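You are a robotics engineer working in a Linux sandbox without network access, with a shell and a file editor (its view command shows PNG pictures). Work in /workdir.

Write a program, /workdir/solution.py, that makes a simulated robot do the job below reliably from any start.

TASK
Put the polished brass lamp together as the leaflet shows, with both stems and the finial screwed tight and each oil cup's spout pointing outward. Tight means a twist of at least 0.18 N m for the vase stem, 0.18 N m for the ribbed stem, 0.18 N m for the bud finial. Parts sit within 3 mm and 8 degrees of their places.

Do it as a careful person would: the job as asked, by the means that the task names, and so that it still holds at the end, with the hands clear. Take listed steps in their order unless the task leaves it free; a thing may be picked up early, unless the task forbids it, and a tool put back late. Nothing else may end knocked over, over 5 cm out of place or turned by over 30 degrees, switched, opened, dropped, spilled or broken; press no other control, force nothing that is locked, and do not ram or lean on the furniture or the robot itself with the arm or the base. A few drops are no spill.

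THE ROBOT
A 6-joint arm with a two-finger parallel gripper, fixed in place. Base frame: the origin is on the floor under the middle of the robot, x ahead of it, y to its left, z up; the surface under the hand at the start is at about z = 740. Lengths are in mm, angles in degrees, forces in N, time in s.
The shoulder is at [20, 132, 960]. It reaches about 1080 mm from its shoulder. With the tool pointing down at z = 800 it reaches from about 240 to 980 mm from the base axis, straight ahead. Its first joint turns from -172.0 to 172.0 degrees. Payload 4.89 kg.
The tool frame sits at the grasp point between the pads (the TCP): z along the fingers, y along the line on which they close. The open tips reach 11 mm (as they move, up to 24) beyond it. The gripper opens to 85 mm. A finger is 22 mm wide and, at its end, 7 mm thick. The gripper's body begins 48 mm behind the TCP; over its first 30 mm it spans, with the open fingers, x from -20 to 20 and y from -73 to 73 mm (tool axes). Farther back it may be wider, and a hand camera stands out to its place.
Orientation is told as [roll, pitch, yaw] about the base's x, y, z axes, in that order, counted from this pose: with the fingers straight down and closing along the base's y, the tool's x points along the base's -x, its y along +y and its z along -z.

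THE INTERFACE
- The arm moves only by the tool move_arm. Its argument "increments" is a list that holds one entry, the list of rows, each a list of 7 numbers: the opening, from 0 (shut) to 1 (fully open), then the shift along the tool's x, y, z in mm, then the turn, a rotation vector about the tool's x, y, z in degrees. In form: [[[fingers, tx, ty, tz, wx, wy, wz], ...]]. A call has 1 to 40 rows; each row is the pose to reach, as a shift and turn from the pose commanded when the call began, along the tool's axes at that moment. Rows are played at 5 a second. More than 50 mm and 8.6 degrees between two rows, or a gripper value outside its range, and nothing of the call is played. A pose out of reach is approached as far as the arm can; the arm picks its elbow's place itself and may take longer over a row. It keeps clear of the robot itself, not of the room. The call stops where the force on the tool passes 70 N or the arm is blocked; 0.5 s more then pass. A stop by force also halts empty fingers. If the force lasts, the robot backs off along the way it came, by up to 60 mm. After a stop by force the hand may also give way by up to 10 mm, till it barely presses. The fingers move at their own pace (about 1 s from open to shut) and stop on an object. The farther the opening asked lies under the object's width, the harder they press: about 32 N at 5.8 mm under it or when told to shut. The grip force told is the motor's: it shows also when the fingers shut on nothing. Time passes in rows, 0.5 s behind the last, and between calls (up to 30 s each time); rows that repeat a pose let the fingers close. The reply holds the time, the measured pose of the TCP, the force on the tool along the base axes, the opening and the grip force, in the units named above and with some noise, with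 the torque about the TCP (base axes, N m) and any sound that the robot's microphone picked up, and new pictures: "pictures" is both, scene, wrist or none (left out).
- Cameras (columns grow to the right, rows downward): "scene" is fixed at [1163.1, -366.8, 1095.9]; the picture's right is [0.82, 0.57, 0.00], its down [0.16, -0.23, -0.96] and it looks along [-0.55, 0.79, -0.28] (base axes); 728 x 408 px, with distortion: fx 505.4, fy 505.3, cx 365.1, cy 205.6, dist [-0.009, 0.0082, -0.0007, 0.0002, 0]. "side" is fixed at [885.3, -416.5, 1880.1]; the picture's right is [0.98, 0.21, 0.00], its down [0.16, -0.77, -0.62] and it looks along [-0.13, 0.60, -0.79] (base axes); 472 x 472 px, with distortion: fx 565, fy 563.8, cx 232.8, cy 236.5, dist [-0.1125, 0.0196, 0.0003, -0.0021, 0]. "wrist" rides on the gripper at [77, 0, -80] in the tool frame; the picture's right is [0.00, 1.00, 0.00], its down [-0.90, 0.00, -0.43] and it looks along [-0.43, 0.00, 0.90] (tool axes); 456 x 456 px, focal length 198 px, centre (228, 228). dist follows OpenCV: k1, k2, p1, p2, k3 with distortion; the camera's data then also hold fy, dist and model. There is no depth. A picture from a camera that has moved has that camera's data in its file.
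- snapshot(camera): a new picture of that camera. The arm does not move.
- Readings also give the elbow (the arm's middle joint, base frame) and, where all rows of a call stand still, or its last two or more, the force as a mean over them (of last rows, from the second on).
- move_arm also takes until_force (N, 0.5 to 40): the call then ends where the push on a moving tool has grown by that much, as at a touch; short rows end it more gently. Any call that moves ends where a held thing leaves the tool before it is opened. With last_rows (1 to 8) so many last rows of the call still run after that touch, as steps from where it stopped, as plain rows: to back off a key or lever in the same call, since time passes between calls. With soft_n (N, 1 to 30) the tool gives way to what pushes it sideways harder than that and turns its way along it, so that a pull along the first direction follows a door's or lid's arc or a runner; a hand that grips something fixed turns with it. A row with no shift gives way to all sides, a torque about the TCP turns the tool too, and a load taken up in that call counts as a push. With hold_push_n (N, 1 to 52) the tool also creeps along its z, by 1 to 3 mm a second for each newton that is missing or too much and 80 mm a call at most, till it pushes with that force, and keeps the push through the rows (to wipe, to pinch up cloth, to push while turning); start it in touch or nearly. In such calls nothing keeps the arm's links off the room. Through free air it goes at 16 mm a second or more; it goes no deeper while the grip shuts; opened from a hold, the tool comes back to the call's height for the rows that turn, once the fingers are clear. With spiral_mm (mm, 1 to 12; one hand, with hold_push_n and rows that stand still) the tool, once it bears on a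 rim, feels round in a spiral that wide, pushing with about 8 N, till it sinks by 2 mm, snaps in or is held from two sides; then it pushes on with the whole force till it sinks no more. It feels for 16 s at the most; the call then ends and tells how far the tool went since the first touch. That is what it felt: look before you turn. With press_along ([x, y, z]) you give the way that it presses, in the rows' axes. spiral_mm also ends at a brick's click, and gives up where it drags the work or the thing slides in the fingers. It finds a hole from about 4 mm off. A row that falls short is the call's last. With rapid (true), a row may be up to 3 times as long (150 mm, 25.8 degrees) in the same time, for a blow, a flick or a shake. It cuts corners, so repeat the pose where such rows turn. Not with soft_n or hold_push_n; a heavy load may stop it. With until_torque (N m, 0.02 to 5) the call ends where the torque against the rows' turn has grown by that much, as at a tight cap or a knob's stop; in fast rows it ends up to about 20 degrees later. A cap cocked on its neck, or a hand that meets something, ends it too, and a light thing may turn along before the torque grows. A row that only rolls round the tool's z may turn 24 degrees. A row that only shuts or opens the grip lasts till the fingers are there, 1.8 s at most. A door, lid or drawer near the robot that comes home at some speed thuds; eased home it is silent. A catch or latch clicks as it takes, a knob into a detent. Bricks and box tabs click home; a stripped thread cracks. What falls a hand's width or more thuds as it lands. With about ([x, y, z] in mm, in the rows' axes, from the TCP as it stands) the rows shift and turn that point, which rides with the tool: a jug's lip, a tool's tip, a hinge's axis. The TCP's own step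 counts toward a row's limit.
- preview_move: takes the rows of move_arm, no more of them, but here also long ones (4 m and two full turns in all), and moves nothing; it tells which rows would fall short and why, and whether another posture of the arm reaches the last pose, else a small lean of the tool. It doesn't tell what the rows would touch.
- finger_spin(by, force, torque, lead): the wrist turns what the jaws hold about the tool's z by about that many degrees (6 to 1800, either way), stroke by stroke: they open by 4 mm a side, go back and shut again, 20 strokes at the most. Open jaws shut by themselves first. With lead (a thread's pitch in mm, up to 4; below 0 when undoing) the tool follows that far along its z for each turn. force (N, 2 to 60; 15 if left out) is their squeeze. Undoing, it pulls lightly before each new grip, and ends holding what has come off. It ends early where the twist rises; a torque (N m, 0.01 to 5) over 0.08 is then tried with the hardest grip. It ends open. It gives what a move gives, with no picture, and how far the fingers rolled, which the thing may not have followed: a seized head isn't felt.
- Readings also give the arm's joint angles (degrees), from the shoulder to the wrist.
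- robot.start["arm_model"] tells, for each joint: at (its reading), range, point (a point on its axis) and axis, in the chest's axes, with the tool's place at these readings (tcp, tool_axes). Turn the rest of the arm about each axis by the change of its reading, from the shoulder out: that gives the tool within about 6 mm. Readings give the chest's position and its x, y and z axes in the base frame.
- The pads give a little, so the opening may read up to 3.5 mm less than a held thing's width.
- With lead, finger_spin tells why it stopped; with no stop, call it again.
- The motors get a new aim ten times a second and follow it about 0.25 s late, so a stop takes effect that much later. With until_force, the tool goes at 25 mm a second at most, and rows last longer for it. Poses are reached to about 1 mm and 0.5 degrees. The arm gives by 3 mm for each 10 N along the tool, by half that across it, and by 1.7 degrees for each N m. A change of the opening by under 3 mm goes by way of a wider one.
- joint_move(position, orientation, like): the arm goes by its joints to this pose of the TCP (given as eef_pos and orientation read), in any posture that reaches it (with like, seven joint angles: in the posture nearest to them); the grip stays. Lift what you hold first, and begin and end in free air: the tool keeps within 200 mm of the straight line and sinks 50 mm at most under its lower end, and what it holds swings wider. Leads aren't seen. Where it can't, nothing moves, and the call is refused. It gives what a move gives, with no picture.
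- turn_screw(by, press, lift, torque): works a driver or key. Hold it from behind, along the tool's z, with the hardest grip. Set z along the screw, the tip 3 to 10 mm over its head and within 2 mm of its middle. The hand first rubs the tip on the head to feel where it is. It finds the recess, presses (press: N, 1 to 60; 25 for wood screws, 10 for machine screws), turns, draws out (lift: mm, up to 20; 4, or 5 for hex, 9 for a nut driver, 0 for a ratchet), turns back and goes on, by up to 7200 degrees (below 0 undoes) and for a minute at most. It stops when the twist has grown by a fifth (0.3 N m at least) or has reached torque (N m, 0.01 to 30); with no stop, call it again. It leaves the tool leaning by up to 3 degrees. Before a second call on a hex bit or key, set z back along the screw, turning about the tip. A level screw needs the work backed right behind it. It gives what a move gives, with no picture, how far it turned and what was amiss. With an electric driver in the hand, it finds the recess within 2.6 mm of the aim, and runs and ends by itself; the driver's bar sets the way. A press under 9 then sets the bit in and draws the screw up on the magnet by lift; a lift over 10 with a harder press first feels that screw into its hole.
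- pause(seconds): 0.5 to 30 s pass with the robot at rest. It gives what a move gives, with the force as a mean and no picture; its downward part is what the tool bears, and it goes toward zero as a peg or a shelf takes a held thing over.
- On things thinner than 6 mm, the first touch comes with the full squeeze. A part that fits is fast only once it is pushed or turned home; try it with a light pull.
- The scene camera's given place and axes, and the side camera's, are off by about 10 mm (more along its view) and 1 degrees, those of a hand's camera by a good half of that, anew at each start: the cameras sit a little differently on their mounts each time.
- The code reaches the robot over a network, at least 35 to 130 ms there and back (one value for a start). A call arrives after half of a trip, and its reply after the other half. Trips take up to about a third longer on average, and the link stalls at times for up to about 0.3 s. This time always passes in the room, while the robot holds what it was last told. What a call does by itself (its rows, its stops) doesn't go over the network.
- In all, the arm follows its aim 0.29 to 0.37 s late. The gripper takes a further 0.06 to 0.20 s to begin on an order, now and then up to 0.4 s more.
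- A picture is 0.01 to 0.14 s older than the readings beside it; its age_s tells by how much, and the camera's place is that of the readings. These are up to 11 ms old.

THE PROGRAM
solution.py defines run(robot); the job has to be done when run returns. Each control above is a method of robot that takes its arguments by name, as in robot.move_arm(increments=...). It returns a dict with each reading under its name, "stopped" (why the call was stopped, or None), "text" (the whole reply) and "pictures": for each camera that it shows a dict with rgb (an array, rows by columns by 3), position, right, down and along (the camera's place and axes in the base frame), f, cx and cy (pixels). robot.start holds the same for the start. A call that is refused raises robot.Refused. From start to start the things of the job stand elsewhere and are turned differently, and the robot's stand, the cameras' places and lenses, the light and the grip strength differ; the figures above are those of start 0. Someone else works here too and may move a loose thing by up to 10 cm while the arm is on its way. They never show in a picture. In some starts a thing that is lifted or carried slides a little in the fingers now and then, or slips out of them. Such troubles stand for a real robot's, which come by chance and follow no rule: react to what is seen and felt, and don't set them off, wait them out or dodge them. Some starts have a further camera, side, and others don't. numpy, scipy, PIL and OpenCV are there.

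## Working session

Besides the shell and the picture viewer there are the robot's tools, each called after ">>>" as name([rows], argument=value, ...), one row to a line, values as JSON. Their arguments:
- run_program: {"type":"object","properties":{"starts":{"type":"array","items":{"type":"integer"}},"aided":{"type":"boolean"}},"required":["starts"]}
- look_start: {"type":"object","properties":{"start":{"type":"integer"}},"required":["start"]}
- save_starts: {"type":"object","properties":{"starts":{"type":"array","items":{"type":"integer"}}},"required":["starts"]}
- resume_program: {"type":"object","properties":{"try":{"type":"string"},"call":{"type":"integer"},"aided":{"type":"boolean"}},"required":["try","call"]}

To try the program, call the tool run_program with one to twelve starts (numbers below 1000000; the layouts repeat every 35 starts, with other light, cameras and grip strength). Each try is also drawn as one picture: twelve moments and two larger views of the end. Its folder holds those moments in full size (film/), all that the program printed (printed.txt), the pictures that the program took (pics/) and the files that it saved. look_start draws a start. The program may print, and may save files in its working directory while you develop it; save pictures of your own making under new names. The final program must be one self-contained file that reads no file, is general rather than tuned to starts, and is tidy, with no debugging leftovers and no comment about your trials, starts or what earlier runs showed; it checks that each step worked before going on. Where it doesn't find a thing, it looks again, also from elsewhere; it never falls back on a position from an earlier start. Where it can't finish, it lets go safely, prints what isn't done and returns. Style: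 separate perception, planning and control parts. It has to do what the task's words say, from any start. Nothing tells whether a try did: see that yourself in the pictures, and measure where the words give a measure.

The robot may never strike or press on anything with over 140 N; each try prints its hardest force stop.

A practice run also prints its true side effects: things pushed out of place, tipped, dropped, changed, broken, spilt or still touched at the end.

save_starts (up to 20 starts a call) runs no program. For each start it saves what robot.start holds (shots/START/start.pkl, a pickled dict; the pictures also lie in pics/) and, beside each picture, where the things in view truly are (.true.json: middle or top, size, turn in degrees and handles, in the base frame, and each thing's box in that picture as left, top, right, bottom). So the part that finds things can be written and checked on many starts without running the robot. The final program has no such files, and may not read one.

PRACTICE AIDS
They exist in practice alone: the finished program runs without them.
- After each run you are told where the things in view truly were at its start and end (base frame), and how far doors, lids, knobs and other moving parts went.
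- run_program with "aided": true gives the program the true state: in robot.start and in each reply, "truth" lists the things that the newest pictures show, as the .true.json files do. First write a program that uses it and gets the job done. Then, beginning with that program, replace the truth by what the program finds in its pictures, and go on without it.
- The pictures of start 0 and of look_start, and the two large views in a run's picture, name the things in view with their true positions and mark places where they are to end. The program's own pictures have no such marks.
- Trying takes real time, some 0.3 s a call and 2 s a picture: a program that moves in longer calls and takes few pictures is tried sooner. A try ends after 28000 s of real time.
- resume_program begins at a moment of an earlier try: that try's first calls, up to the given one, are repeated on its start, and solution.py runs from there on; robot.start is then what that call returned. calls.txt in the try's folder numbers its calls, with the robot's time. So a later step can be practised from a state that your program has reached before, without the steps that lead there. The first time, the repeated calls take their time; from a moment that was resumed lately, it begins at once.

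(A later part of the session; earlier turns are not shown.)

```bash
cd /workdir && cat src/20_planning.py
```

```text
# ======================================================================================
# Planning
# ======================================================================================

SHOULDER = np.array([60.0, 0.0, 960.0])
UPPER_ARM, FOREARM, SIDE_STEP, WRIST, TOOL = 425.0, 392.0, 134.0, 100.0, 242.0
ROLL_LIMIT = 168.0
LEAST_BEND = 14.0       # of the elbow, to keep off the stretched arm
LAMP_REACH = 832.0      # the farthest that the lamp may stand from the first joint
JAW_ROOM = 13.0         # how much wider than a part the fingers open
HOVER = 14.0            # the gap kept over what is approached


# ---- the arm ----

def arm_axes(place, axis):
    """The wrist point from the shoulder, the arm plane's normal, and the fifth joint's axis."""
    wrist = place - TOOL * axis - SHOULDER
    span = np.maximum(np.linalg.norm(wrist[..., :2], axis=-1), SIDE_STEP)
    normal = heading(bearing(wrist) - np.degrees(np.arcsin(SIDE_STEP / span)) + 90)
    return wrist, normal, unit(np.cross(axis, normal))


def tool_pose(place, axis, roll):
    """The pose with the fingers along axis and the last joint at roll."""
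    inward = -arm_axes(place, axis)[2]
    roll = np.radians(roll)[..., None]
    x = inward * np.cos(roll) + np.cross(axis, inward) * np.sin(roll)
    return Pose(place, np.stack([x, np.cross(axis, x), np.broadcast_to(axis, x.shape)], -1))


def roll_of(pose):
    x, axis = pose.R[..., 0], pose.R[..., 2]
    inward = -arm_axes(pose.p, axis)[2]
    return np.degrees(np.arctan2((x * np.cross(axis, inward)).sum(-1), (x * inward).sum(-1)))


class Posture(NamedTuple):
    balls: np.ndarray   # centres of balls that enclose the arm's links
    bend: np.ndarray    # of the elbow
    ahead: np.ndarray   # how far the elbow is ahead of the shoulder


def posture(pose):
    wrist, normal, outward = arm_axes(pose.p, pose.R[..., 2])
    knee = wrist - WRIST * outward
    end = knee - SIDE_STEP * normal
    span = np.linalg.norm(end, axis=-1, keepdims=True)
    cosine = (span ** 2 - UPPER_ARM ** 2 - FOREARM ** 2) / (2 * UPPER_ARM * FOREARM)
    along = np.minimum((span ** 2 + UPPER_ARM ** 2 - FOREARM ** 2) / (2 * span), UPPER_ARM)
    elbow = (end * along + np.cross(end, normal) * np.sqrt(UPPER_ARM ** 2 - along ** 2)) / span
    balls = [wrist, (wrist + knee) / 2, knee, (knee + end) / 2]
    balls += [end + (elbow - end) * share for share in np.linspace(0, 1, 8)]
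    return Posture(np.stack(balls, -2) + SHOULDER, np.degrees(np.arccos(np.clip(cosine[..., 0], -1, 1))),
                   (elbow * np.cross(normal, UP)).sum(-1))


def reachable(pose, slack=0.0):
    """Whether the arm gets there without stretching, folding up, or leaning back on its stand."""
    _, bend, ahead = posture(pose)
    return ((bend > LEAST_BEND - slack) & (bend < 150 + slack) & (ahead > -40 - 5 * slack)
            & (np.abs(roll_of(pose)) < ROLL_LIMIT + slack))


def hand_balls(opening):
    """Balls (x, y, z, radius) in the tool frame: those of the fingertips, and the others."""
    gap, tip = opening / 2, tip_reach(opening)
    pads = [(x, side * (gap + 4), tip - back, 4.5)
            for side in (-1, 1) for x in (-7.5, 0, 7.5) for back in (4, 12, 20)]
    body = [(x, side * (gap + out), tip - back, radius) for side in (-1, 1) for x in (-5, 5)
            for out, back, radius in ((7, 30, 9), (14, 46, 14))]
    body += [(0, y, -68, 23) for y in (-54, -27, 0, 27, 54)]
    body += [(0, y, -100, 36) for y in (-28, 28)] + [(0, 0, z, 45) for z in (-140, -190)]
    body += [(84, 0, -94, 25), (50, 0, -115, 22)]
    return np.array(pads, float), np.array(body, float)


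def tip_height(pose, opening):
    """The height of the fingers' lowest corner over the table."""
    return (pose.p[..., 2] + pose.R[..., 2, 2] * tip_reach(opening) - 11 * np.abs(pose.R[..., 2, 0])
            - TABLE)


# ---- obstacles and routes ----

class Room:
    """The obstacles for one move: parts as upright cylinders, the leaflet and the table.

    unknown is the height up to which the table may bear parts that have not been found yet.
    """

    def __init__(self, parts, leaflet, unknown=0.0):
        floor = [(0, 0, 1e4, -1e4, TABLE + unknown if unknown else 0)]
        self.cylinders = np.concatenate([floor, *(part.kind.cylinders(part.pose) for part in parts)])
        self.leaflet = leaflet

    def gaps(self, middle, radius, bottom, top):
        """How far beside, and how far over or under, each obstacle these cylinders are."""
        beside = flat_distance(middle[..., None, :], self.cylinders) - self.cylinders[:, 2]
        return beside - radius[..., None], np.maximum(bottom[..., None] - self.cylinders[:, 4],
                                                      self.cylinders[:, 3] - top[..., None])

    def distance(self, points):
        beside, above = self.gaps(points, np.zeros(1), points[..., 2], points[..., 2])
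        gap = (np.hypot(np.maximum(beside, 0), np.maximum(above, 0))
               + np.minimum(np.maximum(beside, above), 0)).min(-1)
        return gap if self.leaflet is None else np.minimum(gap, self.leaflet.distance(points))

    def clearance(self, pose, opening, load=None):
        """The least gap between the room and the robot with its load, for each pose."""
        pads, body = hand_balls(opening)
        links = posture(pose).balls
        centres = np.concatenate([pose.apply(body[:, :3]), links], -2)
        radii = np.r_[body[:, 3], np.full(links.shape[-2], 54.0)]
        gap = np.minimum((np.minimum(self.distance(centres), centres[..., 2] - TABLE + 6) - radii).min(-1),
                         (self.distance(pose.apply(pads[:, :3])) - pads[:, 3]).min(-1))
        if load is not None:
            x, y, radius, bottom, top = np.moveaxis(load.kind.cylinders(pose.then(load.pose)), -1, 0)
            middle = np.stack([x, y, top], -1)
            gap = np.minimum.reduce([gap, np.maximum(*self.gaps(middle, radius, bottom, top)).min((-2, -1)),
                                     (self.leaflet.distance(middle) - 0.87 * radius).min(-1),
                                     bottom.min(-1) - TABLE + 4])
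        return gap

    def overhang(self, pose, load):
        """Whether the load is over one of the parts, or nearly so."""
        middle = pose.then(load.pose).p
        beside = flat_distance(middle[..., None, :], self.cylinders[1:]) - self.cylinders[1:, 2]
        return (beside < load.kind.radius + 25).any(-1)


def blended(start, goal, places, shares):
    """Poses at these places, with the lean and the last joint's roll part of the way to goal's."""
    first, last = roll_of(start), roll_of(goal)
    return tool_pose(places, unit(start.R[:, 2] + (goal.R[:, 2] - start.R[:, 2]) * shares[:, None]),
                     first + (last - first) * shares)


def between(start, goal, step, turn_step):
    """Poses on the straight way to goal; the last joint turns the way that stays in its range."""
    first, last = roll_of(start), roll_of(goal)
    turn = Rotation.from_matrix(goal.R @ start.R.T).as_rotvec(degrees=True)
    lean = np.degrees(np.linalg.norm(goal.R[:, 2] - start.R[:, 2]))
    swing = abs(wrap(bearing(goal.p - SHOULDER) - bearing(start.p - SHOULDER)))
    count = int(max(np.linalg.norm(goal.p - start.p) / step, np.linalg.norm(turn) / turn_step,
                    np.hypot(abs(last - first) + 1.2 * swing, lean) / turn_step)) + 1
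    share = np.arange(1, count + 1)[:, None] / count
    direct = Pose(start.p + (goal.p - start.p) * share, rotation(turn * share) @ start.R)
    rolls = np.r_[first, roll_of(direct)]
    if np.abs(np.diff(rolls)).max() < 30 and np.abs(rolls).max() < ROLL_LIMIT + 4:
        return direct
    return blended(start, goal, direct.p, share[:, 0])


class Route:
    """The search for a free way from start to goal, on a lattice of poses round them.

    A load is carried low, and round other things rather than over them.
    """
    SPACING = 40.0

    def __init__(self, room, start, goal, opening, load=None):
        self.room, self.start, self.goal, self.opening, self.load = room, start, goal, opening, load
        self.ends = room.clearance(stacked([start, goal]), opening, load)
        self.lowest, self.highest = sorted([start.p[2], goal.p[2]])

    def free(self, poses, margin, slack):
        """Whether the poses keep the margin; near the two ends, their own gaps will do."""
        needed = np.minimum(self.ends[0] + 0.15 * flat_distance(poses.p, self.start.p),
                            self.ends[1] + 0.15 * flat_distance(poses.p, self.goal.p)) - 1.0
        free = reachable(poses, slack)
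        free[free] = (self.room.clearance(poses.at(free), self.opening, self.load)
                      >= np.minimum(needed, margin)[free])
        return free

    def toll(self, poses):
        """The cost of each millimetre of the way at these poses."""
        if self.load is None:
            return np.ones(len(poses.p))
        return 1 + (poses.p[:, 2] - self.lowest) / 50 + 2.0 * self.room.overhang(poses, self.load)

    def passable(self, start, goal, margin, budget=np.inf):
        leg = between(start, goal, 8.0, 4.0)
        return (self.toll(leg).mean() * np.linalg.norm(goal.p - start.p) <= budget
                and self.free(leg, margin, 7.0).all())

    def lattice(self):
        """The lattice's poses and indices, and the numbers of start and goal among them."""
        span = (self.goal.p - self.start.p) * [1, 1, 0] + 1e-6
        count = int(np.linalg.norm(span) / self.SPACING) + 1
        along = unit(span) * self.SPACING
        levels = np.r_[self.lowest + np.array([20, 45, 80, 125, 180, 250]),
                       self.highest + np.array([35, 80, 150])]
        ends = np.array([self.start.p[2], self.goal.p[2] + 1e-6])
        levels = np.sort(np.r_[ends, levels[np.abs(levels[:, None] - ends).min(1) > 10]])
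        i, j, k = combinations(np.arange(-5, count + 6), np.arange(-6, 7), np.arange(len(levels)))
        share = np.clip(i / count, 0, 1)
        places = (self.start.p + span * share[:, None] + along * (i - share * count)[:, None]
                  + np.cross(UP, along) * j[:, None])
        places[:, 2] = levels[k]
        first, last = (np.argmax((i == step) & (j == 0) & (levels[k] == level))
                       for step, level in zip((0, count), ends))
        return blended(self.start, self.goal, places, share), np.c_[i, j, k], first, last

    def search(self, margin):
        """Waypoints that keep this margin, or None."""
        poses, indices, first, last = self.lattice()
        free = self.free(poses, margin, 4.0)
        free[[first, last]] = True
        a, b = cKDTree(indices).query_pairs(1.8, output_type="ndarray").T
        a, b = a[free[a] & free[b]], b[free[a] & free[b]]
        toll = self.toll(poses)
        costs = (np.linalg.norm(poses.p[a] - poses.p[b], axis=1) + 1) * (toll[a] + toll[b]) / 2
        for _ in range(150):
            graph = sparse.csr_matrix((costs, (a, b)), shape=(len(free),) * 2)
            to_goal, following = dijkstra(graph, directed=False, indices=last, return_predecessors=True)
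            if to_goal[first] > 1e8:
                return None
            path = [first]
            while path[-1] != last:
                path.append(following[path[-1]])
            blocked = [step for step in zip(path, path[1:])
                       if not self.passable(*map(poses.at, step), margin)]
            if not blocked:
                return self.straightened([poses.at(node) for node in path], to_goal[path], margin)
            for step in blocked:
                costs[(a == min(step)) & (b == max(step))] = 1e9
        return None

    def straightened(self, path, to_goal, margin):
        way, here = [], 0
        while here < len(path) - 1:
            here = next((there for there in range(len(path) - 1, here + 1, -1) if self.passable(
                path[here], path[there], margin, 1.05 * (to_goal[here] - to_goal[there]))), here + 1)
            way.append(path[here])
        return way

    def waypoints(self):
        if self.load is None and self.passable(self.start, self.goal, 14.0):
            return [self.goal]
        way = self.search(12.0) or self.search(5.0)
        if way is None:
            raise Setback("no free way for the hand")
        return way


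def plan_withdrawal(room, hand, opening, load):
    """The nearest pose, up or back along the fingers, at which the hand is clear; or None."""
    best = None
    for direction in (UP, -hand.R[:, 2]):
        poses = Pose(hand.p + direction * np.arange(0.0, 201.0, 4.0)[:, None], np.tile(hand.R, (51, 1, 1)))
        poses = poses.at(slice(max(np.cumprod(reachable(poses, 7.0)).sum(), 1)))
        gaps = room.clearance(poses, opening, load)
        tips = room.distance(poses.p + hand.R[:, 2] * tip_reach(opening))
        end = np.argmax(np.minimum(np.minimum(gaps, tips), 12))
        score = min(gaps[:end + 1].min() - min(gaps[0], 5) + 4, 0) + 0.1 * min(gaps[end], tips[end], 12)
        if best is None or score > best[0] + 0.01:
            best = score, poses.at(end) if end else None
    return best[1]


def plan_view(room, hand, lens, target, radius, distance, slant=0.0, roll=None, side=None):
    """A pose from which the hand camera sees the disc about target, unhidden by the fingers.

    lens is a view taken with the hand open. distance and slant (from the vertical) are wishes,
    as are the last joint's roll and the bearing, seen from the target, of the camera's side.
    """
    outward = bearing(target - SHOULDER)
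    mounted = lens.hand.inverse().then(lens.camera)
    wanted_roll = roll_of(hand) if roll is None else roll
    wanted_side = outward + 180 if side is None else side
    stretch, lean, around, tilt, rolls = combinations(
        (1, 1.25, 1.55, 1.9), slant + np.array([0, 10, 22, 36]), wanted_side + np.arange(0, 360, 45),
        (0, 22, 45), np.r_[np.clip(wanted_roll, -160, 160), np.arange(-160, 161, 40)])
    cost = (45 * (stretch - 1) + 1.2 * (lean - slant) + 0.25 * tilt
            + (0.04 if roll is None else 0.4) * np.abs(rolls - wanted_roll)
            + (0.01 if side is None else 0.3) * np.abs(wrap(around - wanted_side)))
    eye = target + (distance * stretch)[:, None] * (
        heading(around) * np.sin(np.radians(lean))[:, None] + UP * np.cos(np.radians(lean))[:, None])
    axis = heading(outward) * np.sin(np.radians(tilt))[:, None] - UP * np.cos(np.radians(tilt))[:, None]
    poses = tool_pose(eye, axis, rolls)
    poses = tool_pose(eye - poses.R @ mounted.p, axis, rolls)
    cameras = poses.then(mounted)
    rim = target + heading(np.arange(0, 360, 30)) * (radius + 6)
    local = (rim - cameras.p[:, None]) @ cameras.R
    pixels = local[..., :2] / np.maximum(local[..., 2:], 1) * lens.focal + lens.centre
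    usable = lens.lookup(~lens.blind, pixels, 8).all(1) & reachable(poses) & (tip_height(poses, OPEN) > 25)
    order = np.flatnonzero(usable)[np.argsort(cost[usable], kind="stable")]
    for batch in np.array_split(order, len(order) // 100 + 1):
        for opening in (OPEN, 30.0):
            batch = batch[room.clearance(poses.at(batch), opening) > 12] if len(batch) else batch
        if len(batch):
            return poses.at(batch[0])
    raise Setback("no free pose to look from")


# ---- grasps ----

class Grasp(NamedTuple):
    pose: Pose
    approach: np.ndarray    # from the grasp to where the fingers are clear of the part
    width: float
    setting: np.ndarray     # the hand's axes, but for a turn about the vertical, to set the part down
    gap: float = 0.0


def leaning(tilt, direction):
    """The hand's axes with the tool's x toward direction and the fingers leaning that way by tilt."""
    level, tilt = heading(direction), np.radians(tilt)[..., None]
    axis, x = level * np.sin(tilt) - UP * np.cos(tilt), level * np.cos(tilt) + UP * np.sin(tilt)
    return np.stack([x, np.cross(axis, x), axis], -1)


def grasp_pose(part, tilt, direction):
    """The hand on an upright part, with its waist in the middle of the pads' width.

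    The pads' lowest corner is at the kind's tip height.
    """
    kind, axes = part.kind, leaning(tilt, direction)
    sine, cosine = np.sin(np.radians(tilt)), np.cos(np.radians(tilt))
    tip = min(kind.tip, kind.waist - 9) if tilt and kind.waist > 10 else kind.tip
    rise = kind.waist - tip
    behind = -rise * sine / cosine
    ahead = min(rise * cosine / max(sine, 1e-6), 22 / cosine + behind)
    corner = part.pose.p + UP * tip - heading(direction) * (behind + ahead) / 2
    return Pose(corner + 11 * axes[..., 0] - axes[..., 2] * tip_reach(kind.width), axes)


def from_above(part):
    """The shift of the hand from a grasp to over the part."""
    top = part.pose.apply(part.kind.points)[:, 2].max()
    return UP * (top - part.middle()[2] + part.kind.waist - part.kind.tip + HOVER)


def plain_grasp(part, direction):
    pose = grasp_pose(part, 0, direction)
    return Grasp(pose, from_above(part), part.kind.width, pose.R)


def rate_grasps(room, poses, approach, width):
    """The gap that each grasp keeps on its way in; negative where it can't be made."""
    gap = np.minimum.reduce([room.clearance(poses.shifted(approach * share), width + JAW_ROOM)
                             for share in (0, 0.33, 0.67, 1)])
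    return np.where(reachable(poses) & reachable(poses.shifted(approach).raised(25), 3), gap, -1.0)


def best_grasp(room, part, poses, widths, settings, costs, sideways=True):
    """The best of these grasps, coming from above or else along the fingers; or None."""
    widths = np.broadcast_to(widths, costs.shape)
    approaches = [np.broadcast_to(from_above(part), poses.p.shape),
                  -poses.R[..., 2] * (part.kind.radius + 2 * HOVER + 10)][:1 + sideways]
    gaps = np.array([rate_grasps(room, poses, approach, widths.max()) for approach in approaches])
    scores = np.minimum(gaps, 14) - costs + 0.1 * np.minimum(posture(poses).bend, 30)
    scores[1:] -= 3
    way, k = np.unravel_index(np.argmax(np.where(gaps > 3.5, scores, -1e3)), gaps.shape)
    if gaps[way, k] <= 3.5:
        return None
    return Grasp(poses.at(k), approaches[way][k], widths[k], settings[k], gaps[way, k])


def plan_upright_grasp(room, part, hand):
    """A grasp from straight above, as needed to put the part on the lamp; or None."""
    if part.tipped:
        return None
    if part.kind is CUP:
        turns = np.arange(-24.0, 24.1, 4.0)
        poses = grasp_pose(part, 0, part.pose.yaw + turns)
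        costs = 0.3 * np.abs(turns)
    else:
        poses = grasp_pose(part, 0, np.arange(0.0, 360.0, 10.0))
        costs = 0.01 * np.abs(roll_of(poses) - roll_of(hand)) + 0.02 * np.abs(roll_of(poses))
    return best_grasp(room, part, poses, part.kind.width, poses.R, costs, sideways=False)


def plan_leaning_grasp(room, part):
    """A grasp good enough to set an upright part down elsewhere; or None."""
    directions = np.arange(0.0, 360.0, 4.0)
    tilts = [tilt for tilt in (0, 20, 28, 34, 39, 44, 49, 54, 62, 70)
             if part.kind.height < 50 or not 0 < tilt < 34]
    poses = Pose(*map(np.concatenate, zip(*(grasp_pose(part, tilt, directions) for tilt in tilts))))
    tilts, directions = combinations(tilts, directions)
    costs = 0.12 * tilts
    if part.kind is CUP:
        costs += 0.5 * np.maximum(np.abs(wrap(directions - part.pose.yaw, 180)) - 35, 0)
    return best_grasp(room, part, poses, part.kind.width, poses.R, costs)


def pinching(point, axes, depth, aside, width):
    """The hand with the point that deep between its pads, and that far off their middle."""
    reach = depth - tip_reach(np.minimum(width, OPEN))
    return Pose(point + axes[..., 0] * aside[..., None] + axes[..., 2] * reach[..., None], axes)


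def awkwardness(tilt):
    return 0.15 * np.maximum(np.abs(tilt - 18) - 35, 0)


def plan_righting_grasp(room, part, must_right=False):
    """A grasp across a part that lies on its side; or None.

    The hand then swings about the line on which the fingers close, until the part is upright.
    Where there is no room for that, the part is only taken elsewhere.
    """
    kind = part.kind
    side, skew, tilt, depth, aside = combinations((0, 180), (0, -25, 25, -50, 50), np.arange(-40, 76, 5),
                                                  (5, 9), (-4, 0, 4))
    direction = bearing(part.pose.R[:, 2]) + side + skew
    axes = leaning(tilt, direction)
    across = (part.pose.apply(kind.points[::3]) - part.middle()) @ axes[..., 1].T
    widths = np.where((kind is CUP) | (skew != 0), np.ptp(across, axis=0), kind.width)
    centre = (across.max(0) + across.min(0)) / 2 * (skew == 0)
    poses = pinching(part.middle() + axes[..., 1] * centre[:, None], axes, depth, aside, widths)
    final = tilt + np.where(side, -part.pose.tilt, part.pose.tilt)
    standing = pinching(UP * (TABLE + kind.waist), leaning(final, direction), depth, aside, widths)
    fall = np.maximum(1.5 - tip_height(standing, widths), 0)
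    rights = (skew == 0) & (final > -34) & (final < 69) & (fall < (7 if kind.height < 20 else 1))
    costs = (np.where(rights, fall + awkwardness(final), 40 + 0.3 * np.abs(skew)) + awkwardness(tilt)
             + 0.4 * np.abs(aside) + 0.5 * (9 - depth))
    usable = ((tip_height(poses, widths) > 1.5) & (widths < OPEN - JAW_ROOM) & reachable(poses)
              & (rights | (not must_right)))
    settings = leaning(np.where(rights, final, tilt), direction)
    for group in (usable & (skew == 0), usable & (skew != 0)):
        grasp = group.any() and best_grasp(room, part, poses.at(group), widths[group], settings[group],
                                           costs[group])
        if grasp:
            return grasp
    return None


def plan_turning_grasp(room, part, must_right=False):
    """A grasp on the foot of a cup that lies on its rim, to swing it onto its side; or None."""
    turn, tilt = combinations(np.arange(0.0, 360.0, 10.0), np.arange(-25, 56, 5))
    direction = part.pose.yaw + turn
    poses = pinching(part.pose.p - UP * 2, leaning(tilt, direction), np.array(6.5), np.array(0.0), CUP_FOOT)
    poses = poses.raised(np.maximum(CUP.height - 13 - tip_height(poses, CUP_FOOT), 0)[:, None])
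    final = np.where(tilt < 17, np.minimum(tilt + 95, 66), np.maximum(tilt - 95, -33))
    turns = np.abs(final - tilt) >= 80
    costs = np.where(turns, 0.03 * np.abs(wrap(turn + 180 * (tilt > 17))), 40) + 0.1 * np.abs(tilt)
    group = turns | (not must_right)
    settings = leaning(np.where(turns, final, tilt), direction)
    return best_grasp(room, part, poses.at(group), CUP_FOOT, settings[group], costs[group])


def plan_any_grasp(room, part, must_right=False):
    if not part.tipped:
        return plan_leaning_grasp(room, part)
    return (plan_turning_grasp if part.pose.tilt > 150 else plan_righting_grasp)(room, part, must_right)


# ---- places ----

def lamp_before(kind, site):
    """Stand-ins for the lamp as it will be when a part of this kind is fetched."""
    stage = ORDER.index(kind) + (4 if kind is CUP else 0)
    parts = [Part(other, Pose.upright(site, 0, other.seat)) for other in ORDER[:stage] if other is not CUP]
    if CUP in ORDER[:stage]:
        parts += [Part(CUP, Pose.upright(site + heading(angle) * PEG_CIRCLE, 0, CUP.seat))
                  for angle in np.arange(0.0, 360.0, 30.0)]
    return parts


def lamp_site(foot):
    """Where the lamp is built: where its foot stands, or nearer if its top would be out of reach."""
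    offset = (foot.pose.p - SHOULDER) * [1, 1, 0]
    span = np.linalg.norm(offset)
    return foot.pose.p - offset * (span - LAMP_REACH + 3) / span if span > LAMP_REACH + 3 else foot.pose.p


def is_handy(part, others, site, leaflet, hand):
    """Whether the part can be taken from straight above when its turn comes."""
    later = [other for other in others if ORDER.index(other.kind) >= ORDER.index(part.kind)]
    room = Room(later + lamp_before(part.kind, site), leaflet)
    return (flat_distance(part.pose.p, site) > FOOT.radius + part.kind.radius + 12
            and plan_upright_grasp(room, part, hand) is not None)


def plan_parking(table, load, grasp, hand, loose, lamp):
    """The pose of the hand that sets its load down at the nearest free and handy spot."""
    kind, held, site = load.kind, hand.then(load.pose), lamp_site(lamp[0])
    room, size = Room(loose + lamp, table.leaflet), max(kind.radius, 0.6 * kind.height)
    spots = table.cells[::5, ::5].reshape(-1, 3)
    span = flat_distance(spots, SHOULDER)
    spots = spots[(span > 400) & (span < 850) & (table.edge_distance(spots) > size + 70)
                  & (table.leaflet.distance(spots) > size + 60) & (flat_distance(spots, site) > size + 170)]
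    gaps = np.minimum.reduce([room.distance(spots + UP * 8) - size,
                              *(flat_distance(spots, part.middle()) - 120 for part in loose if part.tipped)])
    spots = spots[np.argsort(flat_distance(spots, held.p) + 4 * np.maximum(55 - gaps, 0) + 1e4 * (gaps < 25))]
    for spot in spots[:300]:
        swing = bearing(spot - SHOULDER) - bearing(held.p - SHOULDER)
        turns = swing + np.array([0, -20, 20, -50, 50, -90, 90, -135, 135, 180])
        parts = [Part.resting(kind, spot, rotation(UP * turn) @ grasp.setting @ load.pose.R) for turn in turns]
        poses = stacked([part.pose.then(load.pose.inverse()) for part in parts])
        poses = poses.raised(max(1.5 - tip_height(poses.at(0), grasp.width), 0))
        for k in np.flatnonzero(rate_grasps(room, poses, from_above(parts[0]), grasp.width) > 8):
            if (plan_any_grasp(room, parts[k], must_right=True) if parts[k].tipped
                    else is_handy(parts[k], loose, site, table.leaflet, poses.at(k))):
                return poses.at(k)
    raise Setback(f"no free spot for the {kind.name}")


def plan_seating(room, load, hand, targets):
    """Of the target poses for the load, the one that suits the arm best, and the hand's pose there."""
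    poses = stacked([target.then(load.pose.inverse()) for target in targets])
    over = poses.raised(load.kind.entry - load.kind.seat + HOVER)
    gap = np.where(reachable(poses) & reachable(over, 3), room.clearance(over, load.kind.width + JAW_ROOM), -1)
    best = np.argmax(np.minimum(gap, 8) - 0.005 * np.abs(roll_of(poses) - roll_of(hand)) - 1e3 * (gap < 0))
    if gap[best] < 0:
        raise Setback(f"the place of the {load.kind.name} is out of reach")
    return targets[best], poses.at(best)
```

```bash
cd /workdir && cat src/30_control.py
```

```text
# ======================================================================================
# Control
# ======================================================================================

FINGERS_DOWN = np.diag([-1.0, 1.0, -1.0])


class Arm:
    """The robot's controls, in poses of the base frame."""

    def __init__(self, robot):
        self.robot = robot
        self.reading = robot.start
        self.aperture = min(self.width, OPEN)
        self.holding = 0.0      # the width of what is being carried

    @property
    def pose(self):
        turn = Rotation.from_euler("xyz", self.reading["orientation"], degrees=True).as_matrix()
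        return Pose(np.array(self.reading["eef_pos"], float), turn @ FINGERS_DOWN)

    @property
    def width(self):
        return self.reading["width"]

    @property
    def stopped(self):
        return self.reading["stopped"] or ""

    def call(self, control, **arguments):
        try:
            self.reading = getattr(self.robot, control)(**arguments)
        except self.robot.Refused as refusal:
            raise Setback(f"the robot refused a call: {refusal}") from refusal
        if self.holding and (self.width < self.holding / 2 or "left the tool" in self.stopped):
            self.holding = 0.0
            raise Setback("the part has slipped out of the fingers")

    def play(self, rows, **options):
        rows = [[self.aperture / OPEN, *map(float, row)] for row in rows]
        self.call("move_arm", increments=[rows], **options)

    def follow(self, poses, **options):
        """Plays the poses, one to a row. Returns False if the robot stopped on the way."""
        for first in range(0, len(poses), 40):
            back = self.pose.inverse()
            steps = [back.then(pose) for pose in poses[first:first + 40]]
            self.play([np.r_[step.p, Rotation.from_matrix(step.R).as_rotvec(degrees=True)]
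                       for step in steps], **options)
            if self.stopped:
                return False
        return True

    def move(self, *waypoints, step=40.0):
        """Goes through the waypoints, and halts at each so that no corner is cut."""
        poses, start = [], self.pose
        for goal in waypoints:
            leg = between(start, goal, step, 7.0)
            poses += [leg.at(k) for k in range(len(leg.p))] + [goal] * 2
            start = goal
        if not self.follow(poses):
            raise Setback(self.stopped)
        if np.linalg.norm(self.pose.p - start.p) > 8:
            raise Setback("the arm fell short of its aim")

    def feel(self, goal, force, step):
        """Goes straight to goal. Returns True if it touched something first."""
        leg = between(self.pose, goal, step, 2.0)
        return not self.follow([leg.at(k) for k in range(len(leg.p))], until_force=force)

    def trim(self, goal, tolerance, tries=6):
        """Repeats a small correction until the hand is close to goal."""
        for _ in range(tries):
            error = self.pose.p - goal.p
            if max(np.hypot(*error[:2]), abs(error[2])) < tolerance:
                return
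            self.move(goal)

    def grip(self, aperture):
        """Sets the fingers; 0 squeezes."""
        self.aperture, self.holding = min(aperture, OPEN), 0.0
        self.play(np.zeros((3, 6)))

    def let_go(self):
        self.grip(self.width + JAW_ROOM)

    def press_down(self, depth, **options):
        """Creeps along the fingers, by about that depth, until the load bears."""
        self.play(np.zeros((int(depth / 3) + 7, 6)), hold_push_n=6.0, **options)

    def spin(self, angle, torque):
        """Turns what is between the fingers along its thread.

        Returns the angle rolled, and the twist at which it stopped (0 if it did not stop).
        """
        self.holding = 0.0
        self.call("finger_spin", by=angle, force=20, torque=torque, lead=PITCH * np.sign(angle))
        self.aperture = self.width
        figure = re.search(r"([\d.]+) N m", self.stopped)
        twist = torque if "torque asked for" in self.stopped else float(figure[1]) if figure else 0.0
        return abs(self.reading.get("fingers rolled", 0.0)), twist

    def roll(self, angle):
        count = int(abs(angle) / 3) + 2
        self.play([[0, 0, 0, 0, 0, angle * min(k / count, 1)] for k in range(1, count + 3)])

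    def picture(self):
        return self.robot.snapshot(camera="wrist")["pictures"]["wrist"]
```

```bash
cd /workdir && cat src/40_job.py
```

```text
# ======================================================================================
# The job
# ======================================================================================

SPIN_TORQUE = 0.5   # read while the wrist turns; the twist that stays is about 0.6 of it
LEAST_TWIST = 0.3
THREAD_TURN = 360.0 * THREAD / PITCH
MOST_SLIDE = 13.0   # how far a part can slide in the fingers and still be held
MOST_SETBACKS = 14  # in a row, without a part added to the lamp


class Lookout:
    """Keeps track of where the parts are, and moves the hand among them."""

    def __init__(self, robot):
        self.arm = Arm(robot)
        self.mount = np.zeros(6)
        self.lens = self.look()
        self.table = TableMap()
        self.loose = []     # parts on the table
        self.lamp = []      # parts in their places, from the foot up
        self.load = None    # the part in the hand, with its pose in the tool frame
        self.surveyed = False
        self.setbacks = 0

    @property
    def remaining(self):
        return list(ORDER[len(self.lamp):])

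    def others(self, part=None):
        return [other for other in self.loose + self.lamp if other is not part]

    def room(self, without=None):
        return Room(self.others(without), self.table.leaflet, 0.0 if self.surveyed else RIBBED.height)

    def travel(self, goal):
        route = Route(self.room(), self.arm.pose, goal, max(self.arm.width, self.arm.aperture), self.load)
        self.arm.move(*route.waypoints(), step=30.0 if self.load else 45.0)

    def withdraw(self):
        """Takes the hand, and its load with it, out of a tight place."""
        pose = plan_withdrawal(self.room(), self.arm.pose, self.arm.width, self.load)
        if pose is not None:
            self.arm.move(pose, step=14.0)

    def look(self):
        return View(self.arm.picture(), self.arm.pose, self.arm.width, self.mount)

    def look_from(self, pose):
        self.travel(pose)
        if self.arm.aperture < OPEN:
            self.arm.grip(OPEN)
        return self.look()

    def look_at(self, target, radius, distance, **wishes):
        return self.look_from(plan_view(self.room(), self.arm.pose, self.lens, target, radius, distance, **wishes))

    def sweep(self, roll):
        """Pictures from high up, along the table as far as it goes."""
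        views, first = [], bearing(self.arm.pose.p - SHOULDER)
        for angles in (first + np.arange(0, 141, 20), first - np.arange(20, 141, 20)):
            for angle in angles[np.abs(angles) < 150]:
                ahead = self.table.cells[self.table.top()] - SHOULDER
                ahead = ahead[np.abs(wrap(bearing(ahead) - angle)) < 11]
                if views and np.sum(np.hypot(*ahead[:, :2].T) < 1100) < 200:
                    break
                views.append(self.look_from(tool_pose(SHOULDER + heading(angle) * 700 + UP * 150, -UP,
                                                      np.array(roll))))
                self.table.add(views[-1])
        return views

    def calibrate(self, overview):
        """Fits the hand camera's mount to pictures of the foot or the drip plate."""
        discs = [part for view in overview for blob in find_blobs(view, self.table, [])
                 for part in [match_blob(FOOT, blob)]
                 if blob.whole and part is not None and agreement(part, [view]) > 0.7]
        if not discs:
            raise Setback("neither the foot nor the drip plate was seen")
        place = min(discs, key=lambda part: abs(flat_distance(part.pose.p, SHOULDER) - 600)).pose.p
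        outward = bearing(place - SHOULDER)
        views = [self.look_at(place, FOOT.radius, distance, slant=slant, roll=roll, side=outward + 180 - roll)
                 for roll, distance, slant in ((120, 225, 20), (60, 320, 0), (0, 225, 20), (0, 215, 0),
                                               (-120, 225, 20))]
        self.mount = fit_mount(place, views).mount
        for view in [self.lens, *overview, *views]:
            view.set_mount(self.mount)
        return views

    def move_lamp(self, pose):
        """Notes that the foot has this pose now, and that all on it has gone along."""
        change = pose.then(self.lamp[0].pose.inverse())
        for part in self.lamp:
            part.pose = change.then(part.pose)

    def follow_lamp(self, view):
        """Finds the lamp in the view, in case it has been pushed or moved."""
        lamp = joined(self.lamp)
        fit = fit_outline(lamp, [view], self.loose)
        if fit.support < 0.6:
            fits = [fit_outline(centred_on(lamp, blob), [view], self.loose, reaches=(20, 12, 6, 3, 2, 2))
                    for blob in find_blobs(view, self.table, self.loose)
                    if flat_distance(blob.place, lamp.pose.p) < 250]
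            fit = max([fit, *fits], key=lambda fit: fit.support)
        if fit.support > 0.6 and (flat_distance(fit.pose.p, lamp.pose.p) > 3 * max(view.scale(lamp.pose.p), 1)
                                  or abs(wrap(fit.pose.yaw - lamp.pose.yaw)) > 4):
            self.move_lamp(fit.pose)
        return fit.support > 0.6

    def measure_lamp(self):
        lamp = joined(self.lamp)
        if not self.follow_lamp(self.look_at(lamp.pose.p + UP * 40, lamp.kind.radius + 6,
                                             170 + 0.6 * lamp.kind.height)):
            raise Setback("the lamp was not seen in its place")

    def search(self, views, wanted, attempt):
        """Looks closely at all brass in the views that no known part explains."""
        slant, side = ((25, None), (5, None), (35, 90), (35, 270))[attempt]
        known, guesses = self.others(), []
        hints = [blob.place for view in views for blob in find_blobs(view, self.table, known)
                 if view.scale(blob.place) < 2.8]
        while hints:
            place = min(hints, key=lambda hint: flat_distance(hint, self.arm.pose.p))
            views.append(self.look_at(place, 45, 225, slant=slant, side=side and side + bearing(place - SHOULDER)))
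            guesses += guess_parts(views[-1], self.table, wanted, known, fallen=bool(self.setbacks or attempt),
                                   split=attempt > 0)
            sure = [part for part in guesses if agreement(part, views, known) > 0.72]
            hints = [hint for hint in hints if flat_distance(hint, place) > 30
                     and all(flat_distance(hint, part.middle()) > part.kind.radius + 18 for part in sure)]
        return choose_parts(guesses, views, wanted, known)

    def missing(self):
        kinds = self.remaining
        for part in self.loose:
            kinds.remove(part.kind)
        return kinds

    def survey(self):
        """Finds the lamp and every part that is not yet in it."""
        views = self.sweep((90, -90, 45, -45)[self.setbacks % 4])
        if self.table.leaflet is None:
            self.table.finish()
        if not self.mount.any():
            views += self.calibrate(views)
        if self.lamp:
            middle = self.lamp[0].middle()
            self.follow_lamp(min(views, key=lambda view: flat_distance(view.camera.p, middle)))
        self.loose = [part for part in self.loose
                      if self.setbacks % 5 < 4 and agreement(part, views, self.others(part)) > 0.65]
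        for attempt in range(4):
            if self.missing():
                self.loose += self.search(views, self.missing(), attempt)
        if self.missing():
            raise Setback("not found: " + ", ".join(kind.name for kind in self.missing()))
        self.surveyed = True

    def locate(self, part):
        """Measures a loose part's pose from close by, and makes sure of the room around it."""
        kind, others = part.kind, self.others(part)
        distance = 105 + 1.1 * kind.radius + 0.3 * kind.height
        for attempt in range(3):
            views = [self.look_at(part.middle(), max(kind.radius, 0.6 * kind.height * part.tipped) + 6, distance)]
            guesses = [part, *guess_parts(views[0], self.table, [kind], others, split=attempt > 0)]
            found = choose_parts(guesses, views, [kind], others)
            if found and (found[0].tipped or views[0].slant(found[0].middle()) > 18 or attempt):
                side = bearing(views[0].camera.p - found[0].middle()) + 90
                views.append(self.look_at(found[0].middle(), kind.radius + 12, distance, slant=35, side=side))
                guesses += guess_parts(views[1], self.table, [kind], others, split=attempt > 0)
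                found = choose_parts(guesses, views, [kind], others)
            if not found:
                continue
            fit = fit_outline(found[0], views, others)
            before, part.pose = part.middle(), fit.pose
            if self.setbacks < 3 and any(flat_distance(blob.place, part.pose.p) < 150
                                         for blob in find_blobs(views[0], self.table, self.others(), 10)):
                raise Setback(f"something has been moved near the {kind.name}")
            if flat_distance(before, part.middle()) < 25 and fit.support > 0.6:
                return
        if part in self.loose:
            self.loose.remove(part)
        raise Setback(f"the {kind.name} is not where it was")


class Handler(Lookout):
    """Takes parts up from the table and sets them down."""

    def __init__(self, robot):
        super().__init__(robot)
        self.grasp = None

    def reach_round(self, part, grasp, check=True):
        """Brings the open fingers to both sides of the part."""
        arm, name = self.arm, part.kind.name
        arm.grip(grasp.width + JAW_ROOM)
        self.travel(grasp.pose.shifted(grasp.approach))
        if check:
            fit = fit_outline(part, [self.look()], self.others(part), reaches=(6, 3, 2))
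            if fit.support < 0.4 or flat_distance(Part(part.kind, fit.pose).middle(), part.middle()) > 3.5:
                raise Setback(f"the {name} is not under the hand")
        if arm.feel(grasp.pose, 4.0, 4.0) and np.linalg.norm(arm.pose.p - grasp.pose.p) > 3:
            raise Setback(f"the hand met something on its way to the {name}")
        arm.trim(grasp.pose, 0.6)

    def squeeze(self, part, grasp):
        self.arm.grip(0.0)
        leeway = 8.0 if part.tipped else 0.0
        if not -3.5 - leeway < self.arm.width - grasp.width < 2.5 + leeway:
            raise Setback(f"the fingers did not close properly on the {part.kind.name}")

    def pick(self, part, grasp):
        self.reach_round(part, grasp)
        self.squeeze(part, grasp)
        held = self.arm.pose.inverse().then(part.pose)
        held.p[1] = grasp.pose.inverse().then(part.pose).p[1]
        self.load, self.grasp, self.arm.holding = Part(part.kind, held), grasp, self.arm.width
        self.loose.remove(part)
        self.arm.move(self.arm.pose.raised(12), step=6.0)

    def release(self):
        self.load = None
        self.arm.let_go()

    def set_down(self):
        """Puts the load on a free spot of the table that is well within reach."""
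        kind = self.load.kind
        pose = plan_parking(self.table, self.load, self.grasp, self.arm.pose, self.loose, self.lamp)
        self.travel(pose.raised(HOVER + 6))
        self.arm.feel(pose.raised(-2 if tip_height(pose, self.grasp.width) > 3 else 0),
                      2.0 + 0.03 * kind.radius, 1.5)
        part = Part(kind, self.arm.pose.then(self.load.pose))
        self.loose.append(Part.resting(kind, part.middle(),
                                       part.pose.R if part.tipped else rotation(UP * part.pose.yaw)))
        self.release()
        self.withdraw()

    def bring_in(self, part):
        """Moves a part toward where it stands upright and can be taken from straight above."""
        self.locate(part)
        if plan_any_grasp(self.room(part), part) is None:
            part = self.in_the_way(part)
            self.locate(part)
        grasp = plan_any_grasp(self.room(part), part)
        if grasp is None:
            raise Setback(f"the {part.kind.name} cannot be reached")
        self.pick(part, grasp)
        self.set_down()

    def in_the_way(self, part):
        """The nearest of the neighbours that keep the hand from this part."""
        near = [other for other in self.loose
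                if other is not part and flat_distance(other.middle(), part.middle()) < 220]
        near = sorted((other for other in near if plan_any_grasp(self.room(other), other)),
                      key=lambda other: flat_distance(other.middle(), part.middle()) - other.kind.radius)
        for count, other in enumerate(near, 1):
            rest = [thing for thing in self.others(part) if thing not in near[:count]]
            if plan_any_grasp(Room(rest, self.table.leaflet), part):
                return other
        raise Setback(f"the {part.kind.name} cannot be reached")

    def draw_in_foot(self):
        """Slides the foot nearer by its rod, so that the top of the lamp will be in reach."""
        foot = self.lamp[0]
        self.locate(foot)
        shift = lamp_site(foot) - foot.pose.p
        grasp = plain_grasp(foot, bearing(shift) + 90)
        self.reach_round(foot, grasp)
        self.squeeze(foot, grasp)
        self.arm.move(Pose(self.arm.pose.p + shift, grasp.pose.R), step=3.0)
        foot.pose = foot.pose.shifted(shift)
        self.arm.grip(30.0)
        self.withdraw()
        self.locate(foot)


class Job(Handler):
    """Builds the lamp."""

    def __init__(self, robot):
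        super().__init__(robot)
        self.unfinished = None  # the part last put on, until it has been tightened and checked
        self.turned = 0.0       # how far it has been screwed

    def places(self, kind):
        """The poses in the lamp that a part of this kind may take."""
        site = self.lamp[0].pose.p
        ring = next((part.pose for part in self.lamp if part.kind is RING), None)
        if kind is CUP:
            pegs = [Pose.upright(ring.p + heading(yaw) * PEG_CIRCLE, yaw, CUP.seat)
                    for yaw in ring.yaw + np.arange(0.0, 360.0, 72.0)]
            pegs = [peg for peg in pegs if all(flat_distance(peg.p, part.pose.p) > 20 for part in self.lamp)]
            return sorted(pegs, key=lambda peg: -flat_distance(peg.p, SHOULDER))
        first = {RING: bearing(arm_axes(site, -UP)[2]) + 180, BOWL: ring and ring.yaw + 4}.get(kind, 0.0)
        return [Pose.upright(site, first + yaw, kind.seat) for yaw in np.arange(0.0, 360.0, kind.period or 10.0)]

    def insert(self):
        """Lowers the load onto its rod or peg until it bears. Returns its place, and its slide.

        A part that has slid in the fingers bears early, so the depth alone may not tell whether
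        it is on the rod. The hand then feels round, until it sinks or is held from two sides.
        """
        arm, kind = self.arm, self.load.kind
        place, pose = plan_seating(self.room(), self.load, arm.pose, self.places(kind))
        above = kind.entry - kind.seat
        depth = above - (THREAD if kind.screwed else 0.0)
        self.travel(pose.raised(above + HOVER))
        if not arm.feel(pose.raised(above + 3), 3.0, 3.0):
            arm.trim(pose.raised(above + 3), 0.5)
        arm.press_down(depth + 3)
        if arm.pose.p[2] > pose.p[2] + above - 2.0:
            arm.press_down(depth, spiral_mm=4.0)
            if not arm.stopped:
                raise Setback(f"the hole of the {kind.name} was not found")
        proud = arm.pose.p[2] - (pose.p[2] + above - depth)
        if proud > 2.0:
            arm.press_down(proud)
            proud = arm.pose.p[2] - (pose.p[2] + above - depth)
        if not -2.5 < proud < MOST_SLIDE:
            raise Setback(f"the {kind.name} did not come to its seat")
        return place, proud

    def tighten(self, part):
        """Screws the part down until the twist rises at the end of its thread."""
        arm, kind = self.arm, part.kind
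        standing = Part(kind, part.pose.raised(THREAD * max(1 - self.turned / THREAD_TURN, 0)))
        grasp = plain_grasp(standing, arm.pose.yaw)
        if np.linalg.norm(arm.pose.p - grasp.pose.p) > 6:
            self.reach_round(standing, plan_upright_grasp(self.room(part), standing, arm.pose) or grasp, False)
        for _ in range(6):
            rolled, twist = arm.spin(1800, SPIN_TORQUE)
            self.turned += rolled
            if twist and self.turned < 0.75 * THREAD_TURN:
                arm.spin(-self.turned - 90, SPIN_TORQUE)
                self.turned = 0.0
            elif twist >= LEAST_TWIST:
                self.move_lamp(Pose.upright(arm.pose.p, self.lamp[0].pose.yaw))
                arm.grip(kind.width + JAW_ROOM)
                return self.withdraw()
            if not 0 < self.turned < 1.8 * THREAD_TURN:
                arm.grip(0.0)
                arm.press_down(THREAD)
        raise Setback(f"the {kind.name} did not come tight")

    def measure_ring(self):
        ring = next(part for part in self.lamp if part.kind is RING)
        view = self.look_at(ring.pose.p, RING.radius + 10, 215)
        fits = [fit_outline(Part(RING, Pose.upright(ring.pose.p, ring.pose.yaw + turn, RING.seat)), [view],
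                            self.others(ring), reaches=(14, 8, 5, 3, 2, 2)) for turn in (0, -18, 18, 36)]
        fit = max(fits, key=lambda fit: fit.support * fit.count)
        if fit.support < 0.5:
            raise Setback("the ring was not seen in its place")
        ring.pose = fit.pose

    def aim_spout(self, cup):
        """Looks at a cup on its peg, and turns it until its spout points outward."""
        outward = bearing(cup.pose.p - next(part for part in self.lamp if part.kind is RING).pose.p)
        for _ in range(4):
            view = self.look_at(cup.pose.p + UP * CUP.height, CUP.radius + 6, 150)
            fit = fit_outline(cup, [view], self.others(cup), reaches=(12, 8, 5, 3, 2, 2))
            if fit.support < 0.7 or flat_distance(fit.pose.p, cup.pose.p) > 3.5:
                break
            error = wrap(fit.pose.yaw - outward)
            if abs(error) < 3.0:
                return
            grasp = plain_grasp(cup, outward + error)
            self.reach_round(cup, grasp, False)
            self.squeeze(cup, grasp)
            self.arm.roll(error)
            self.arm.let_go()
            self.withdraw()
        raise Setback("the oil cup does not sit properly on its peg")

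    def add_to_lamp(self, part):
        kind = part.kind
        self.locate(part)
        grasp = plan_upright_grasp(self.room(part), part, self.arm.pose)
        if grasp is None:
            return
        self.pick(part, grasp)
        place, slide = self.insert()
        self.unfinished, self.turned = Part(kind, place), 0.0
        self.lamp.append(self.unfinished)
        if not kind.screwed:
            self.release()
            self.withdraw()
        elif slide > 1.5:
            self.release()
            self.arm.feel(self.arm.pose.raised(-slide), 3.0, 1.0)
        self.load = None

    def finish(self, part):
        """Tightens or turns the part that was last put on, and checks the lamp."""
        if part.kind.screwed and self.turned < np.inf:
            self.tighten(part)
            self.turned = np.inf
        if part.kind is CUP:
            self.aim_spout(part)
        else:
            self.measure_lamp()
        if part.kind in (RING, RIBBED):
            self.measure_ring()
        self.unfinished, self.setbacks = None, 0

    def next_step(self):
        if not self.surveyed:
            return self.survey()
        if self.unfinished:
            return self.finish(self.unfinished)
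        if not self.lamp:
            foot = next(part for part in self.loose if part.kind is FOOT)
            self.locate(foot)
            self.loose.remove(foot)
            return self.lamp.append(foot)
        site = lamp_site(self.lamp[0])
        awkward = [part for part in self.loose
                   if not is_handy(part, [other for other in self.loose if other is not part], site,
                                   self.table.leaflet, self.arm.pose)]
        if awkward:
            return self.bring_in(max(awkward, key=lambda part: getattr(
                plan_any_grasp(self.room(part), part), "gap", -1)))
        if len(self.lamp) == 1 and flat_distance(site, self.lamp[0].pose.p) > 1:
            return self.draw_in_foot()
        return self.add_to_lamp(min((part for part in self.loose if part.kind is self.remaining[0]),
                                    key=lambda part: abs(wrap(part.pose.yaw - bearing(SHOULDER - part.pose.p)))))

    def recover(self):
        """Frees the hand after a setback; the table is then looked over again."""
        if self.load and self.arm.width < 3:
            self.load = None
        if self.load:
            self.withdraw()
            self.set_down()
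        elif self.arm.aperture == 0.0 and self.arm.width >= 3:
            self.arm.let_go()
        self.withdraw()
        self.surveyed = False
        self.withdraw()

    def assemble(self):
        step = self.next_step
        while (self.remaining or self.unfinished) and self.setbacks < MOST_SETBACKS:
            try:
                step()
                step = self.next_step
            except Setback as setback:
                print(f"Looking again: {setback}")
                self.setbacks += 1
                step = self.recover


def run(robot):
    job = Job(robot)
    job.assemble()
    if job.remaining:
        print("Not done: " + ", ".join(kind.name for kind in job.remaining))
```

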